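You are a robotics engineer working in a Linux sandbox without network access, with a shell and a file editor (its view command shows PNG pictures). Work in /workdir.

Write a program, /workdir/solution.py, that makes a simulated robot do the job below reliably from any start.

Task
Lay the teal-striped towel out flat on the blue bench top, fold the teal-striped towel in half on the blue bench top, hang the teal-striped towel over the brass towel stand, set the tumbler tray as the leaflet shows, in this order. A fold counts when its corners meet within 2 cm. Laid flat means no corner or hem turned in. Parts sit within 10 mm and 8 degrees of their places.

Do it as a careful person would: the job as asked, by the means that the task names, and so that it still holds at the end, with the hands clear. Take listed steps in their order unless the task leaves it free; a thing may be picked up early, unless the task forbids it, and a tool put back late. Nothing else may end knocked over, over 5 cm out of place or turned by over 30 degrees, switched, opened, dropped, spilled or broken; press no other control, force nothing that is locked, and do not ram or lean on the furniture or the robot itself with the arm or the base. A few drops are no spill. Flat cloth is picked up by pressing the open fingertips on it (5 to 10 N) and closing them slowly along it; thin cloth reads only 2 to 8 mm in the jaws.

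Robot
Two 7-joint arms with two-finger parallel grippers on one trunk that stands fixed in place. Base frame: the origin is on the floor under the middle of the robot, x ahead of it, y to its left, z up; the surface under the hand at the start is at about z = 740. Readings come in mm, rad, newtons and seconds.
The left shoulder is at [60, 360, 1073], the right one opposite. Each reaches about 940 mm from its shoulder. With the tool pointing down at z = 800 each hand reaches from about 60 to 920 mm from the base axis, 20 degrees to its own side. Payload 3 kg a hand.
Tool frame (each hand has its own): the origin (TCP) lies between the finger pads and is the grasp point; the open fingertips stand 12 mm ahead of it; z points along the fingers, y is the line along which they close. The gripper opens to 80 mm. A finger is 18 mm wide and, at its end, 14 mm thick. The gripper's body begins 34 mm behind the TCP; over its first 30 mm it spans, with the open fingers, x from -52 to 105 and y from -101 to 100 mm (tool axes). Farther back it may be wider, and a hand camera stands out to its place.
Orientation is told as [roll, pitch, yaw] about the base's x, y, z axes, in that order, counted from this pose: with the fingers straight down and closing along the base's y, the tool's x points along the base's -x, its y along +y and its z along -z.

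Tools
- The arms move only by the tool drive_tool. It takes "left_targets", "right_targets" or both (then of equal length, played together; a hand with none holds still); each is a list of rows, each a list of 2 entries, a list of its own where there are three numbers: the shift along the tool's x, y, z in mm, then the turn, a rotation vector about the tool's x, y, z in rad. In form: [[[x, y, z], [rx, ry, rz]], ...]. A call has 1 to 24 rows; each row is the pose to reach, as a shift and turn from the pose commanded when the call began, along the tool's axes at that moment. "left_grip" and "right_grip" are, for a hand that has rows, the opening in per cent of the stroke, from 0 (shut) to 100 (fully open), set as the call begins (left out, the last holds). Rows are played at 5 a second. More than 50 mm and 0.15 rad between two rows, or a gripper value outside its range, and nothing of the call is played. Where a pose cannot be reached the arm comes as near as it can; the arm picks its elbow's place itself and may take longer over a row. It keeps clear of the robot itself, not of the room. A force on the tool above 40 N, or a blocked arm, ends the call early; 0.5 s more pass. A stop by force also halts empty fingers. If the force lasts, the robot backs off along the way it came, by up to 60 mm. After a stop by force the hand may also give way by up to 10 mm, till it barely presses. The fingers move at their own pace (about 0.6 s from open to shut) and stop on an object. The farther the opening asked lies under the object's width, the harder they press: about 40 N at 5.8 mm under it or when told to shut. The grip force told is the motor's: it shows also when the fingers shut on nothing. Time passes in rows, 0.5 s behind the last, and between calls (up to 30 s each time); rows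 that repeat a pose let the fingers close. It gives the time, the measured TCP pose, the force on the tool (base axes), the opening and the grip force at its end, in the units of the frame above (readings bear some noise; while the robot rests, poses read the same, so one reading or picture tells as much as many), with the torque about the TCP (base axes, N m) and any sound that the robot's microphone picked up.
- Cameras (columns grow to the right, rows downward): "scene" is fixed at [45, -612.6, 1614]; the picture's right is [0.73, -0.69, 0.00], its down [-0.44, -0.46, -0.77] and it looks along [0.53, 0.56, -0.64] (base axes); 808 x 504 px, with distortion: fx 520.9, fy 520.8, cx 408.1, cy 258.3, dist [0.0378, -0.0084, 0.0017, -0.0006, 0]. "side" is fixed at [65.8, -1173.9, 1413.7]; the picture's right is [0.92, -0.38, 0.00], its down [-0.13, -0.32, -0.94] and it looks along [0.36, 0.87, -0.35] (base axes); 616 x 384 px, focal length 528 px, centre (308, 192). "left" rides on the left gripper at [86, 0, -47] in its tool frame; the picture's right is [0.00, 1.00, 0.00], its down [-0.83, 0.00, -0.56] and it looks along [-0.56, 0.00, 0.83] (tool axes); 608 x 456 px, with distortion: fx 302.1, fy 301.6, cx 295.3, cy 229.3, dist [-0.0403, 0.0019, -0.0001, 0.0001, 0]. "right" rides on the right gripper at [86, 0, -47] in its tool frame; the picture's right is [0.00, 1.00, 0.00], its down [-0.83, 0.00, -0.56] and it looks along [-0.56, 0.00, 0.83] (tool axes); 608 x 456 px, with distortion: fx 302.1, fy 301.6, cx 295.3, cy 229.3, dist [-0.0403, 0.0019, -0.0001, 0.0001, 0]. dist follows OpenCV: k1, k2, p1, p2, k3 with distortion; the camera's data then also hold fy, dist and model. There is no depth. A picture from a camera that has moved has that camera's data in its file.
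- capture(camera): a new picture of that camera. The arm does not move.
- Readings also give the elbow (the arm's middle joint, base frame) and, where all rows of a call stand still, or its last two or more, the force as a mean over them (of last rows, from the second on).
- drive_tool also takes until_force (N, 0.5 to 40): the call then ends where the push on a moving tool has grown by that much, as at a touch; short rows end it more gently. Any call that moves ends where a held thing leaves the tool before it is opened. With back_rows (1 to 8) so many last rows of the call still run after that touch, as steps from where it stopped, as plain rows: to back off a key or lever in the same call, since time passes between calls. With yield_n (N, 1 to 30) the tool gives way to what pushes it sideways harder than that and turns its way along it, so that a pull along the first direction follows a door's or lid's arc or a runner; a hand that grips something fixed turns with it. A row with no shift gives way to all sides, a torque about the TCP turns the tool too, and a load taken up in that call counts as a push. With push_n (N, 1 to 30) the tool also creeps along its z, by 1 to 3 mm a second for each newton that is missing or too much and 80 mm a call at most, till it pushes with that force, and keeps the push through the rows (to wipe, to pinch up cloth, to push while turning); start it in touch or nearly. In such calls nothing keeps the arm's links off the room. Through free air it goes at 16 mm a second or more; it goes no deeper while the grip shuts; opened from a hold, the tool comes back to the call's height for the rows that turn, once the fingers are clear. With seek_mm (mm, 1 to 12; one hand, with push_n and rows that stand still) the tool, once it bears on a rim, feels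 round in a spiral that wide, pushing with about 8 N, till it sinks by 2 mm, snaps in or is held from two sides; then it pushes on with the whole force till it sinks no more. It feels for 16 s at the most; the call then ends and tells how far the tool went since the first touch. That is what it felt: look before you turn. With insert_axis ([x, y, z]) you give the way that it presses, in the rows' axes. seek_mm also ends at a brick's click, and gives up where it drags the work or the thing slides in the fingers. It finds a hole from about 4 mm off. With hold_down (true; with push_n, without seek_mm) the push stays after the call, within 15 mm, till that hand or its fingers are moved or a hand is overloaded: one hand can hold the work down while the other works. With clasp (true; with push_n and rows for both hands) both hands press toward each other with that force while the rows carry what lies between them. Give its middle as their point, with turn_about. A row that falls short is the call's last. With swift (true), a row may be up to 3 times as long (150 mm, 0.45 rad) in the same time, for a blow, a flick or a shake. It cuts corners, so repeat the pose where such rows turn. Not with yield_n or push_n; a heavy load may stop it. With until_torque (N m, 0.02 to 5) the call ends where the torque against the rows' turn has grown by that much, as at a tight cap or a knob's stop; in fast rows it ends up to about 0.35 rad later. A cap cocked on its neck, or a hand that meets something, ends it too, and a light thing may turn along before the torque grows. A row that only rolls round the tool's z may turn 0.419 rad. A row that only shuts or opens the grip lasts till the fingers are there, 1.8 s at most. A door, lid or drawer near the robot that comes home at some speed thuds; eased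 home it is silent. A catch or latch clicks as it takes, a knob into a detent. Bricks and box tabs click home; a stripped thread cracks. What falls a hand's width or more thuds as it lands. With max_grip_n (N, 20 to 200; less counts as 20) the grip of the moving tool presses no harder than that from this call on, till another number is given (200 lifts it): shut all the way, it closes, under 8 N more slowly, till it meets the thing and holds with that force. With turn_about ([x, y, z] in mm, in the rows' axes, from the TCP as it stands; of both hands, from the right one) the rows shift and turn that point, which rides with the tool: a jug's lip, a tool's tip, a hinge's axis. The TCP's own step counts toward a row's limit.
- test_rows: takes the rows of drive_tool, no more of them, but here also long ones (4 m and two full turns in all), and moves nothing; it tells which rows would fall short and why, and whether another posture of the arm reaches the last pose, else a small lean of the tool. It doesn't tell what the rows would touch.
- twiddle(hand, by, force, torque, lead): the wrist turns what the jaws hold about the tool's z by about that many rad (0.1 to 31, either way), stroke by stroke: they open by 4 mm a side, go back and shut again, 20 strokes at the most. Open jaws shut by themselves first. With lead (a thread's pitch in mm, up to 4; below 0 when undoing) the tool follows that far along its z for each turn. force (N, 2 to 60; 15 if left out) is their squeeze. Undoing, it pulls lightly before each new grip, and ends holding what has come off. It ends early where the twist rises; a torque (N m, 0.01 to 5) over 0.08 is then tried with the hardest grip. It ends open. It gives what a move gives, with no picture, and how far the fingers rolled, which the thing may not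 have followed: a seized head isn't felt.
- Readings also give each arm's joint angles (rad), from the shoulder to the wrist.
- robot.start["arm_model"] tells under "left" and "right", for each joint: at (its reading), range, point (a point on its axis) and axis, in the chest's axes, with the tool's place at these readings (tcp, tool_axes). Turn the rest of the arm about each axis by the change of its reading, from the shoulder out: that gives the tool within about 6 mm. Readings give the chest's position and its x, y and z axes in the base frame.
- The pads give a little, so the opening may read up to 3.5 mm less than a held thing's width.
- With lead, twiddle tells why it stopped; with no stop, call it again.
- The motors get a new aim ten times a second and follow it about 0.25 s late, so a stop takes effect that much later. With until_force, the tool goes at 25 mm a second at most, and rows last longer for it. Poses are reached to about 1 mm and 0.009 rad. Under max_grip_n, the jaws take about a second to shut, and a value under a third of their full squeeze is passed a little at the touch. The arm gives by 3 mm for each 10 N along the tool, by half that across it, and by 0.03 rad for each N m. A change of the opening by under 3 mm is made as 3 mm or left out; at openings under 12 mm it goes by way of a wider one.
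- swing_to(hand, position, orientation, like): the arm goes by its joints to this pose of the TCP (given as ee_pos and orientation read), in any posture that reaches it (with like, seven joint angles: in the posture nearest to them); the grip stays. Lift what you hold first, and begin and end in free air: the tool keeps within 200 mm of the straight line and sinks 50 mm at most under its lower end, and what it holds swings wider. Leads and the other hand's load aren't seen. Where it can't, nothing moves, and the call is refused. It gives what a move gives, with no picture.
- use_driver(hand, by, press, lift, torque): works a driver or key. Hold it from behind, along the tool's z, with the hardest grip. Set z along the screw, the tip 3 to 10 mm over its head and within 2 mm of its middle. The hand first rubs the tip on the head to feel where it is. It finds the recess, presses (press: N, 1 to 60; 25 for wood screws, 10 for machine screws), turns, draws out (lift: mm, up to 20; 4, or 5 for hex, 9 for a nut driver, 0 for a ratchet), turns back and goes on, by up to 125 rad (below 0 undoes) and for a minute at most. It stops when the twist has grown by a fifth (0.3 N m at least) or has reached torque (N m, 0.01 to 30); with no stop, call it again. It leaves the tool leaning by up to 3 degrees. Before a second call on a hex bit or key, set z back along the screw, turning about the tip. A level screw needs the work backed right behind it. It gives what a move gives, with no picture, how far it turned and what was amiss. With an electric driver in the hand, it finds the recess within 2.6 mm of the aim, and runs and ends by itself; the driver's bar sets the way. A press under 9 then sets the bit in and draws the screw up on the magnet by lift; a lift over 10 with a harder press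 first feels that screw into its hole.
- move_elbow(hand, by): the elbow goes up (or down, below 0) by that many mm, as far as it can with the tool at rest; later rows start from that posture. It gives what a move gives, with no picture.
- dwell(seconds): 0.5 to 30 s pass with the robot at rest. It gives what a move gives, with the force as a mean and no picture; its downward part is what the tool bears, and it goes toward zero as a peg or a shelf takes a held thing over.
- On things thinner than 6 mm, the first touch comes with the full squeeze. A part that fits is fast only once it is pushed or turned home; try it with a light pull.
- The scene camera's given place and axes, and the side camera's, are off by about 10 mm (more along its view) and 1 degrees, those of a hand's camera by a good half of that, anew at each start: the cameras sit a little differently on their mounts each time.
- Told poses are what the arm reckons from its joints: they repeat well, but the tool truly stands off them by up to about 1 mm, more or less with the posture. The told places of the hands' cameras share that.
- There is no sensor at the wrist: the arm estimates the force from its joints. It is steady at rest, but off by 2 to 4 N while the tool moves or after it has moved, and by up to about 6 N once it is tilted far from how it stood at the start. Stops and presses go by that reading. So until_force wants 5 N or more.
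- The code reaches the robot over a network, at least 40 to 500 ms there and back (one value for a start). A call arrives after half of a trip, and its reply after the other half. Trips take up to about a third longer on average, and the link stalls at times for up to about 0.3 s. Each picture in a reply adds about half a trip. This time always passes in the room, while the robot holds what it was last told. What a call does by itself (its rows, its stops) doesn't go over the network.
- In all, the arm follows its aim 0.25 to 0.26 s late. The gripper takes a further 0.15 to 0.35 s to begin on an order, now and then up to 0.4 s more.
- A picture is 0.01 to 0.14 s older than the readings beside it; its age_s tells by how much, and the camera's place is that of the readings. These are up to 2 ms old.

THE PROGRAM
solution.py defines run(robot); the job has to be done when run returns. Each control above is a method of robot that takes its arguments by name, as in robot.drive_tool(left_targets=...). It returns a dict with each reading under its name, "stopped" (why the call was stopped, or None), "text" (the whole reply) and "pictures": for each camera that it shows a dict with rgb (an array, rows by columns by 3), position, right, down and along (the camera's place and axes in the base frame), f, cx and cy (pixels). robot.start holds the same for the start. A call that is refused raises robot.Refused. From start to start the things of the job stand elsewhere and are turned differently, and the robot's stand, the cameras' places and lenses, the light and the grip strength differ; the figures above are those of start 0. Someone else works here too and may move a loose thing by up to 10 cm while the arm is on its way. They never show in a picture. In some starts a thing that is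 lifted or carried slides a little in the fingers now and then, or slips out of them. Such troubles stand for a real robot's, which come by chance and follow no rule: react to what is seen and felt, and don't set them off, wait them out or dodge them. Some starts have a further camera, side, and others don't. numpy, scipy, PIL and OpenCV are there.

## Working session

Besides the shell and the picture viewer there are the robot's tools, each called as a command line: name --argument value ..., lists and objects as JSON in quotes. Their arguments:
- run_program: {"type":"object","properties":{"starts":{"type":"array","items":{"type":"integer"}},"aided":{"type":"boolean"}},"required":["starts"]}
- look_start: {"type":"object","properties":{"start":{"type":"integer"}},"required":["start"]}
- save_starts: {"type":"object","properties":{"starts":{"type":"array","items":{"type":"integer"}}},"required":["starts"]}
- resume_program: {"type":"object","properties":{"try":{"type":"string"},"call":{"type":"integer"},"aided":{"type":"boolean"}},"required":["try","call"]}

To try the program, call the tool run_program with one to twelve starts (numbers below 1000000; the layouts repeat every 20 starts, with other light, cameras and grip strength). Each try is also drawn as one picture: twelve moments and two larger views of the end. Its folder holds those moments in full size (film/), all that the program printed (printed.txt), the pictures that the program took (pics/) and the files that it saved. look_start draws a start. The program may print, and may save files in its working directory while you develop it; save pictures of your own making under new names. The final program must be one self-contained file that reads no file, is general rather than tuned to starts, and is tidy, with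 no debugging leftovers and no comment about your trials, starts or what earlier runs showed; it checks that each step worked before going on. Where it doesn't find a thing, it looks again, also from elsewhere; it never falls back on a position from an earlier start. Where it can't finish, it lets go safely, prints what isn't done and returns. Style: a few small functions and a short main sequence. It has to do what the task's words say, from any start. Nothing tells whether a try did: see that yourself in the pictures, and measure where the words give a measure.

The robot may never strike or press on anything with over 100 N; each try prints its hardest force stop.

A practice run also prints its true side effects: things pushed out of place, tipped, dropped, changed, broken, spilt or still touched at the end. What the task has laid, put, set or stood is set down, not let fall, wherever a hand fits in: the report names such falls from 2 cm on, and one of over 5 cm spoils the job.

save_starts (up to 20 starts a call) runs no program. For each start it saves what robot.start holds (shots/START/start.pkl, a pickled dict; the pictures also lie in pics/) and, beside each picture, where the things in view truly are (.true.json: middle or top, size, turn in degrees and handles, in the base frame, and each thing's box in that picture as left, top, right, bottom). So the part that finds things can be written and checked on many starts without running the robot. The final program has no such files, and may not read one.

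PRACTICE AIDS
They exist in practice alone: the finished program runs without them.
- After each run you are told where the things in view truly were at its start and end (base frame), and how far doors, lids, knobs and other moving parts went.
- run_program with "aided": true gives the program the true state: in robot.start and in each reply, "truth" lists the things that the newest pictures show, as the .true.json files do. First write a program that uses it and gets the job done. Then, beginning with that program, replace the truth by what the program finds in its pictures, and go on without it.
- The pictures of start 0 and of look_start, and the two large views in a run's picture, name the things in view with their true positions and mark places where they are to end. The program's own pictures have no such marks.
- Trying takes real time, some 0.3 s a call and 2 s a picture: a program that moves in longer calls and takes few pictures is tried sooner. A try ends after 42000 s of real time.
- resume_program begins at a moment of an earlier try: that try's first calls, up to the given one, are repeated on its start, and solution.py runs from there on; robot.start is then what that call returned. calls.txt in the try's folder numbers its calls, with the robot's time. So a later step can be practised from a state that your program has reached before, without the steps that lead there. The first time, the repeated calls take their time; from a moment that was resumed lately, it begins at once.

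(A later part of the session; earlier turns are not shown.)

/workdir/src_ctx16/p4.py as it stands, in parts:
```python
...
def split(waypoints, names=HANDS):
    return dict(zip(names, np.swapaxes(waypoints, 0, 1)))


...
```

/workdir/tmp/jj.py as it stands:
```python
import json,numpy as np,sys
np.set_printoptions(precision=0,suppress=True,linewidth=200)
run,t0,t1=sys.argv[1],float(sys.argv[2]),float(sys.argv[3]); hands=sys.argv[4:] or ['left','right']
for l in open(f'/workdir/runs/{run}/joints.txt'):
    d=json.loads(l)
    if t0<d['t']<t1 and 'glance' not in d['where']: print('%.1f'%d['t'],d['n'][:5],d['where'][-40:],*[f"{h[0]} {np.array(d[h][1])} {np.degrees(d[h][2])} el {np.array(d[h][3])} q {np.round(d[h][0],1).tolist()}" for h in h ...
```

```bash
cd /workdir && for r in 147_start1572:492:520 147_start1583:893:925 147_start1581:412:442 147_start1576:546:579; do IFS=: read a b c <<< $r; awk -v b=$b -v c=$c '/^\[/{t=substr($0,2,index($0,"]")-2)+0} t>b+2&&t<c-1&&/no reach/' runs/$a/log.txt | cut -c1-190 | head -4; echo; done; grep -h "pick_up \(green\|brown\)\|set_down" runs/147_*/log.txt | sed 's/ L \[.*R / /; s/cpu.*//; s/\[ */[/g' | python3 -c "
import sys,re
for p in (52,-42,-24,70):
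    pass
L=[re.findall(r'\[(.*?)\]',l) for l in sys.stdin]
P=[list(map(float,x[1].split())) for x in L if len(x)==2 and len(x[1].split())==6]
for p in (52,-42,-24,70): print(p,[(int(q[0]),int(q[1]),int(q[5])) for q in P if abs(q[4]-p)<2])
"; grep -h "pitch\|^\[" /dev/null; python3 tmp/jj.py 147_start1573 970 992 right | cut -c1-170; cat tmp/arm.py | head -50
```

```text
    no reach: right hand would fall short: row 2, 3 (row 2: the arm is stretched; short by 100.0 mm and 0.175 rad; no clear posture reaches the last pose from here)
    no reach: right hand would fall short: row 2, 3 (row 2: the arm is stretched; short by 100.0 mm and 0.175 rad; no clear posture reaches the last pose from here)
    no reach: right hand would fall short: row 2, 3 (row 2: the arm is stretched; short by 100.0 mm and 0.175 rad; no clear posture reaches the last pose from here)
    no reach: right hand would fall short: row 4, 5 (row 4: the arm is stretched; short by 8.0 mm and 0.035 rad; no clear posture reaches the last pose from here; it does with the tool turne

    no reach: right hand would fall short: row 2, 3 (row 2: the arm is stretched; short by 104.0 mm and 0.14 rad; no clear posture reaches the last pose from here)
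    no reach: right hand would fall short: row 2, 3 (row 2: the arm is stretched; short by 104.0 mm and 0.14 rad; no clear posture reaches the last pose from here)
    no reach: right hand would fall short: row 2, 3 (row 2: the arm is stretched; short by 104.0 mm and 0.14 rad; no clear posture reaches the last pose from here)
    no reach: right hand would fall short: row 4, 5 (row 4: the arm is stretched; short by 6.0 mm and 0.035 rad; no clear posture reaches the last pose from here; it does with the tool turne


52 [(429, -292, 90), (434, -274, 91), (431, -294, 89), (436, -289, 91), (429, -289, 88), (461, 54, 30), (415, 20, 206), (462, -464, 199), (610, -367, 215), (544, -61, 209), (603, -425, 226), (604, -422, 225), (505, -487, 202), (482, -114, 61), (549, -388, 50), (642, -423, 198), (458, -173, 30), (482, -168, 32), (454, -176, 33), (445, -156, 75), (539, -508, 211), (456, -174, 30), (579, -350, 243), (581, -354, 243), (586, -320, 243), (497, 74, 76), (548, -337, 242), (680, -436, -104), (680, -85, -88)]
-42 [(434, -311, 30), (434, -310, 30), (435, -310, 30), (434, -310, 30), (435, -310, 30), (436, 33, 45), (436, 30, 45), (436, 30, 30), (537, 2, 45), (586, -34, 30), (536, -19, 30), (486, -106, 30), (487, -186, 45), (537, 109, 30), (436, -182, 30), (436, -182, 30), (436, -183, 30), (436, -183, 30), (436, -184, 45), (436, -183, 30), (406, 123, 75), (487, 45, 30), (486, 43, 75), (486, 43, 30), (685, -54, 30)]
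-24 [(470, 35, 209), (467, -366, -2), (471, 54, 209), (533, -8, 209), (607, -328, -53), (601, -16, 211), (632, -6, 209), (691, -352, -104), (599, -421, 46), (671, -346, -115), (556, 7, 211), (577, -395, 223), (522, -457, 48), (573, 134, 209), (733, -433, 124), (504, 65, 209), (586, -338, 32), (685, -104, 92), (677, -10, 200), (695, -48, 208), (485, -94, 210), (457, -99, 210)]
70 [(436, 31, 45), (436, 33, 45), (436, 29, 44), (536, 2, 90), (536, 82, 105), (587, -35, 90), (586, -35, 89), (586, -116, 61), (586, -33, 90), (586, -116, 61), (536, -18, 75), (486, -27, 45), (486, -26, 45), (536, 109, 120), (535, 108, 121), (486, 45, 90), (486, 44, 90), (686, -53, 105), (686, -54, 105), (686, -53, 104), (436, -118, 60), (436, -118, 60)]
970.6 drive glass_step>stand_up>pick_up>grip r [ 604. -424.  766.] [   0.   52. -136.] el [  85. -673.  983.] q [1.4, -1.7, -2.1, 2.2, -1.6, 0.4, -3.6] 
973.8 drive glass_step>stand_up>pick_up r [ 603. -425.  915.] [  -0.   52. -134.] el [  75. -686. 1090.] q [1.4, -1.4, -1.8, 2.4, -1.3, 0.4, -3.6] 
981.0 drive glass_step>stand_up>set_down>set_down>go r [ 595. -219.  919.] [ -0.   3. 138.] el [ 268. -545. 1243.] q [2.1, -1.0, -1.7, 2.1, -1.1, 1.2, -1.4] 
985.8 drive glass_step>stand_up>set_down>set_down>go r [586. -35. 848.] [ -0. -42.  60.] el [ 342. -482. 1183.] q [2.5, -1.1, -2.1, 2.1, -1.8, 0.2, 0.6] 
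987.3 drive glass_step>stand_up>set_down>set_down r [587. -36. 824.] [  0. -42.  59.] el [ 349. -485. 1159.] q [2.5, -1.2, -2.2, 2.0, -1.9, 0.2, 0.7] 
990.4 drive glass_step>stand_up>set_down>set_down r [583. -28. 822.] [ -0. -43.  60.] el [ 351. -483. 1155.] q [2.5, -1.2, -2.1, 2.0, -2.0, 0.2, 0.7] the right forearm le
exec(open('/workdir/tmp/rv.py').read())
AM=pickle.load(open('/workdir/shots/1/start.pkl','rb'))['arm_model']
def fk(h,q):
    m=AM[h]; P=np.array(m['point']+[m['tcp']]); A=np.array(m['axis'])
    for i in range(7):
        R=Rotation.from_rotvec(A[i]/np.linalg.norm(A[i])*(q[i]-m['at'][i])).as_matrix()
        P[i+1:]=(P[i+1:]-P[i])@R.T+P[i]; A[i+1:]=A[i+1:]@R.T
    return P+[0,0,1073],A
def rows(pattern='109_*'):
    for f in sorted(glob.glob(f'/workdir/runs/{pattern}/joints.txt')):
        run=f.split('/')[-2]; last={}
        for l in open(f):
            d=json.loads(l)
            for h in HANDS:
                q,p,o,e=d[h]
                if h in last and np.abs(np.subtract(q,last[h])).max()<0.01: continue
                last[h]=q
                yield run,d['t'],d['where'],h,q,np.r_[p,np.degrees(o)]
def old(h,pose):
    axes=axes_of(pose); flange=pose[:3]-207*axes[:,2]
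    inward=np.cross(axes[:,2],np.cross(SHOULDER[h]-flange,axes[:,2]))
    return flange+88*inward/np.linalg.norm(inward)
def nrm(v): return v/np.linalg.norm(v)
def new(h,pose,n=3):
    z=axes_of(pose)[:,2]; flange=pose[:3]-207*z; aim=SHOULDER[h]
    for _ in range(n+1):
        wrist=flange+88*nrm(np.cross(z,np.cross(aim-flange,z)))
        d=SHOULDER[h]-wrist; L=np.linalg.norm(d); d=d/L
        a=np.arccos(np.clip((L*L+393**2-327**2)/(2*L*393),-1,1))+np.radians(12.1)
        up=nrm(np.cross(d,np.cross([0,0,1],d)))
        aim=wrist+384*(np.cos(a)*d+np.sin(a)*up)
    return wrist,aim
def wrists(h,pose,swivels=(-25,0,25)):
    z=axes_of(pose)[:,2]; flange=pose[:3]-207*z; out=[]
    for s in swivels:
        wrist=flange
        for _ in range(4):
            d=SHOULDER[h]-wrist; L=np.linalg.norm(d); d=d/L
            a=np.arccos(np.clip((L*L+393**2-327**2)/(2*L*393),-1,1))+np.radians(12.1)
            up=Rotation.from_rotvec(d*np.radians(s)).apply(nrm(np.cross(d,np.cross([0,0,1],d))))
            f=(np.cos(a)*d+np.sin(a)*up)
            inward=nrm(np.cross(z,np.cross(wrist+384*f-flange,z)))
            wrist=flange+88*inward
        out.append((wrist,f,-SIDE[h]*np.cross(z,inward)))
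    return out
def true_wrist(h,q):
    P,A=fk(h,q); return P[4],A[4]*SIDE[h],-SIDE[h]*A[5]
def room(pts,w,f,b):
    balls=[(w,60),(w+75*b,60),(w+75*b+80*f,50),(w+40*b+160*f,60),(w+240*f,60)]
    return np.array([np.linalg.norm(pts-c,axis=1).min()-r for c,r in balls])
```

```bash
cd /workdir && wc -l src/*.py && cat make.sh && cat src/p6.py
```

```text
    96 src/dev.py
    16 src/layouts.py
   439 src/p1.py
   240 src/p2.py
   100 src/p3.py
   508 src/p4.py
   235 src/p5.py
   204 src/p6.py
    89 src/p7.py
    24 src/t.py
    15 src/t0.py
    24 src/t_drop.py
    46 src/t_drop2.py
    10 src/t_fetch.py
    25 src/t_gap.py
    33 src/t_hang.py
     4 src/t_job.py
     7 src/t_rec.py
     5 src/t_var.py
  2120 total
#!/bin/bash
# make.sh [dev tail files...]; without arguments: the final program
cd /workdir
if [ $# = 0 ]; then cat src/p[1-9].py | grep -v '^ *\(DEBUG\|FAILED\|CHECKPOINT\)(' > solution.py; else cat src/p[1-9].py "$@" > solution.py; fi
python3 -m pyflakes solution.py 2>/dev/null; python3 -c "import ast;ast.parse(open('solution.py').read())"; wc -l solution.py


# ------------------------------------------------------------ setting the tray

HOVER = BENCH + 180                        # the hand looks at a thing from this height
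MAT_REACH, MAT_LEAN = 72, 43               # from the fingers to a held mat's lower edge; its lean
GLASS_GRIP = 63                            # the grip's distance from a glass's mouth
YAWS = sorted(range(-60, 151, 15), key=lambda yaw: abs(yaw - 30))


def glance(cell, xy, distance, yaw):
    """The right camera's slanted view of a spot, if possible along a yaw."""
    ways = [[viewpoint(xy, distance + extra, other, 25, 10)]
            for extra in (0, 120) for other in sorted(YAWS, key=lambda other: abs(other - yaw))]
    cell.go("right", ways, 80, "look at the bench", enough=25)
    return cell.look("right")


def find(cell, name, models, span, taken=()):
    """Look for a thing from one side after another, ever wider, until a look agrees with its noted place
    or with the look before, and note it anew. Gives the number of the model that fits, and the view."""
    spots, aim = bench_spots(cell), cell.places[name]
    earlier = [aim] * len(models)
    for spot in taken:
        spots = spots[np.linalg.norm(spots - spot, axis=1) > MAT_RADIUS + 10]
    for look, yaw in enumerate(np.roll([30, 105, -45, 75, 0], -cell.setbacks)):
        view = glance(cell, aim, 180 + span + 30 * look, yaw)
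        near = spots[np.linalg.norm(spots - aim[:2], axis=1) < span + 80 * look]
        matches = [search([view], model, near, range(0, 360, 15))[0] for model in models]
        fits = [fit - apart(place, other) / 50 for (place, fit), other in zip(matches, earlier)]
        if max(fits) > 0.48:
            cell.note(name, matches[np.argmax(fits)].place)
            return np.argmax(fits), view
        earlier = [match.place if match.score > 0.5 else other for match, other in zip(matches, earlier)]
        aim = max([Match(aim, 0.5), *matches], key=lambda match: match.score).place
    raise Setback("the %s was not found" % name)


def hover_over(cell, poses, opening, name):
    """Bring the hand over the first of the poses that it can go down to; gives that and the view."""
    ways = [[shifted(pose, dz=HOVER - pose[2]), pose] for pose in poses]
    return cell.go("right", ways, opening, "take the " + name, [name], 10)[-1], cell.look("right")


def pick_up(cell, name, pose, width, rise=50):
    cell.move({"right": [shifted(pose, dz=40)]})
    if cell.move({"right": [pose]}, step=3, until_force=8):
        cell.move({"right": [shifted(cell.pose("right"), dz=1.5)]})
    cell.grip("right", 0, max_grip_n=30)
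    if abs(cell.width("right") - width) > 4:
        raise Setback("the fingers missed the " + name)
    cell.load, cell.taken_at = name, pose
    cell.bodies.pop(name, None)
    cell.move({"right": [shifted(pose, dz=rise)]}, step=20)


def set_down(cell, poses, opening):
    """Carry the load to the first of the poses that has room, and lower it until it touches."""
    name = cell.load
    ways = [[shifted(pose, dz=45), pose] for pose in poses]
    pose = cell.go("right", ways, opening, "set the %s down" % name, ["tray"], 10)[-1]
    cell.move({"right": [shifted(pose, dz=20)]}, step=15)
    if not cell.move({"right": [shifted(pose, dz=-20)]}, step=3, until_force=5):
        raise Setback("the %s did not touch down" % name)
    cell.note(name, pose[[0, 1, 5]])
    cell.load = None


def open_and_rise(cell, opening, hand="right"):
    cell.grip(hand, opening)
    pose = backed_off(cell.pose(hand), 40)
    cell.move({hand: [pose, shifted(pose, dz=40)]}, step=20)


def ring_spot(cell, side):
    """The middle of the tray's left (1) or right (-1) ring."""
    tray = cell.places["tray"]
    return tray[:2] + side * RING_OFFSET * unit(wrap(tray[2], 90, 180))


def take_racked_mat(cell):
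    """Take a mat out of the rack by its faces; tells whether it did, or found the rack moved."""
    height = MAT_CENTRE + MAT_REACH - MAT_RADIUS
    for slot in SLOTS:
        place = np.array([*put([[0, slot, 0]], cell.places["rack"])[0, :2], cell.places["rack"][2]])
        poses = [hand_pose(place, height, wrap(place[2], middle, 180)) for middle in (20, 130)]
        pose, view = hover_over(cell, poses, 24, "rack")
        place, fit = locate([view], rim_model(), pose[[0, 1, 5]], 12, 8)
        if fit > 0.5:
            pick_up(cell, "mat", hand_pose(place, height, place[2]), 5, HOVER - height)
            return True
    with suppress(Setback):
        find(cell, "rack", [rack_model(SLOTS), rack_model(SLOTS[:1])], 150)
        return False
    cell.note("mat", cell.places["rack"])
    raise Setback("the rack shows no mat")


def lay_mat(cell, spot):
    """Stand the mat's edge in a ring, leaning, and let it sink flat on the opening fingers."""
    edges = [hand_pose(spot + MAT_RADIUS * unit(yaw + 90 * lean), TRAY_FLOOR + 2, yaw, 0, lean * MAT_LEAN)
             for yaw in YAWS for lean in (1, -1)]
    set_down(cell, [backed_off(edge, MAT_REACH) for edge in edges], 76)
    cell.move({"right": [shifted(cell.pose("right"), dz=1.5)]}, 40, hold=3)
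    cell.grip("right", 76)
    cell.move({"right": [backed_off(cell.pose("right"), 24)]}, step=6)
    cell.move({"right": [shifted(cell.pose("right"), dz=60)]})


def draw_mat_clear(cell, middle):
    """Slide a mat away from the things round it and from the bench's edge."""
    others = np.r_[cell.obstacles(["mat"])[:, :2], [ring_spot(cell, side) for side in (-1, 0, 1)],
                   lattice([cell.front + 10], range(-800, 600, 20))] - middle
    ways = sorted(map(unit, range(0, 360, 20)), key=lambda way: -np.linalg.norm(others - 50 * way, axis=1).min())
    strokes = [(middle + 24 * way, middle + 84 * way) for way in ways[:6]]
    slide(cell, "right", strokes, 0, force=4, step=3, over=["tray", "mat"])


def move_fallen_mat(cell, spot, taken):
    """Take a mat that lies flat by its rim, and put it in a ring."""
    models = [mat_model(BENCH + 6), mat_model(MAT_TOP + 2)]
    try:
        find(cell, "mat", models, 250, taken)
    except Setback:
        del cell.bodies["mat"]
        raise
    place, yaws = cell.places["mat"], YAWS
    offset = min(place[:2] - rod(ring_spot(cell, -1), ring_spot(cell, 1), 20), key=np.linalg.norm)
    if np.linalg.norm(offset) < 75:        # it lies on a rim of the tray, and is taken where it crosses that
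        yaws = sorted(YAWS, key=lambda yaw: abs(wrap(yaw - bearing(offset), 0, 180)))
        yaws = yaws if np.linalg.norm(offset) < 47 else yaws[:4]
        del cell.bodies["tray"]
    try:
        pose, view = hover_over(cell, [hand_pose(place, BENCH + 12, yaw) for yaw in yaws], 80, "mat")
    except OutOfReach:
        return draw_mat_clear(cell, place[:2])
    pose[:2] = max((locate([view], model, place, 15) for model in models), key=lambda match: match.score).place[:2]
    pick_up(cell, "mat", pose, 2 * MAT_RADIUS - 3)
    set_down(cell, [hand_pose(spot, MAT_TOP + 9, yaw) for yaw in YAWS], 80)
    open_and_rise(cell, 80)


def mat_step(cell, side, filled):
    """Tells whether a ring has its mat; if not, does the next thing toward that."""
    view = find(cell, "tray", [tray_model()], 120)[1]
    spot = ring_spot(cell, side)
    place, fit = locate([view], mat_model(MAT_TOP), np.array([*spot, 0]), 24)
    off = apart(spot, place) if fit > 0.45 else np.inf
    if off < 6.5 + min(cell.touch_ups, 2):
        cell.bodies.pop("mat", None)
        return True
    if fit > 0.45:
        cell.note("mat", place)
    if off < 12:
        cell.touch_ups += 1
        slide(cell, "right", [(place[:2], spot)], 0, force=5, step=2, over=["tray", "mat"])
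    elif "mat" in cell.bodies:
        move_fallen_mat(cell, spot, [ring_spot(cell, other) for other in filled])
    elif take_racked_mat(cell):
        lay_mat(cell, spot)
    return False


def stand_up(cell, colour):
    """Pick up a glass that lies on its side and stand it mouth down on a free spot. If the hand
    has no room to lean as that takes, only lay the glass there."""
    def grip_pose(from_mouth, turn, pitch):
        spot = put([[GLASS_HEIGHT / 2 - from_mouth, 0, BENCH + glass_radius(from_mouth)]], cell.places[colour])[0]
        return hand_pose(spot, spot[2], wrap(cell.places[colour][2] + turn, MID_YAW["right"]), pitch)

    upright = {52: -42, -24: 70}           # the hand's pitch with the glass lying, and with it standing
    others = itertools.product((42, 63, 22, 75, 12), (180, 0), (0, 15, -15, 30, 45))
    poses = [grip_pose(*grip) for grip in [(GLASS_GRIP, 180, 52), (GLASS_GRIP, 0, -24), *others]]
    cell.unwind("right")
    pose = hover_over(cell, poses, 80, colour)[0]
    z, pitch = pose[[2, 4]]
    pick_up(cell, colour, pose, 2 * (z - BENCH), 150 if pitch in upright else 60)
    if pitch in upright:
        z, pitch = BENCH + GLASS_GRIP, upright[pitch]
    free = lattice(cell.front + np.array([220, 140]), cell.places["tray"][1] + np.array([260, 340, 180]), YAWS[::2])
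    set_down(cell, [hand_pose(place, z, place[2], pitch) for place in free], 80)
    open_and_rise(cell, 80)


def glass_step(cell, colour, side):
    """Tells whether a glass stands on its mat; if not, does the next thing toward that."""
    find(cell, "tray", [tray_model()], 120)
    models = [lying_model(colour), standing_model(colour, BENCH), standing_model(colour, MAT_TOP)]
    if find(cell, colour, models, 160)[0] == 0:
        return stand_up(cell, colour)
    spot = ring_spot(cell, side)
    floor = MAT_TOP if apart(cell.places[colour], spot) < 45 else BENCH
    pitch = np.interp(apart(spot, SHOULDER["right"]), [215, 275], [30, 15])
    poses = [hand_pose(cell.places[colour], floor + GLASS_GRIP, yaw, pitch) for yaw in YAWS]
    pose, view = hover_over(cell, poses, 80, colour)
    place, fit = locate([view], standing_model(colour, floor), pose[[0, 1, 5]], 15, 16)
    if fit < 0.55:
        raise Setback("the %s glass has been moved" % colour)
    if apart(place, spot) < 6:
        cell.note(colour, place)
        return True
    pick_up(cell, colour, hand_pose(place, pose[2], pose[5], pitch), 50)
    set_down(cell, [hand_pose(spot, MAT_TOP + GLASS_GRIP, yaw, pitch) for yaw in YAWS], 72)
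    return open_and_rise(cell, 72)
```

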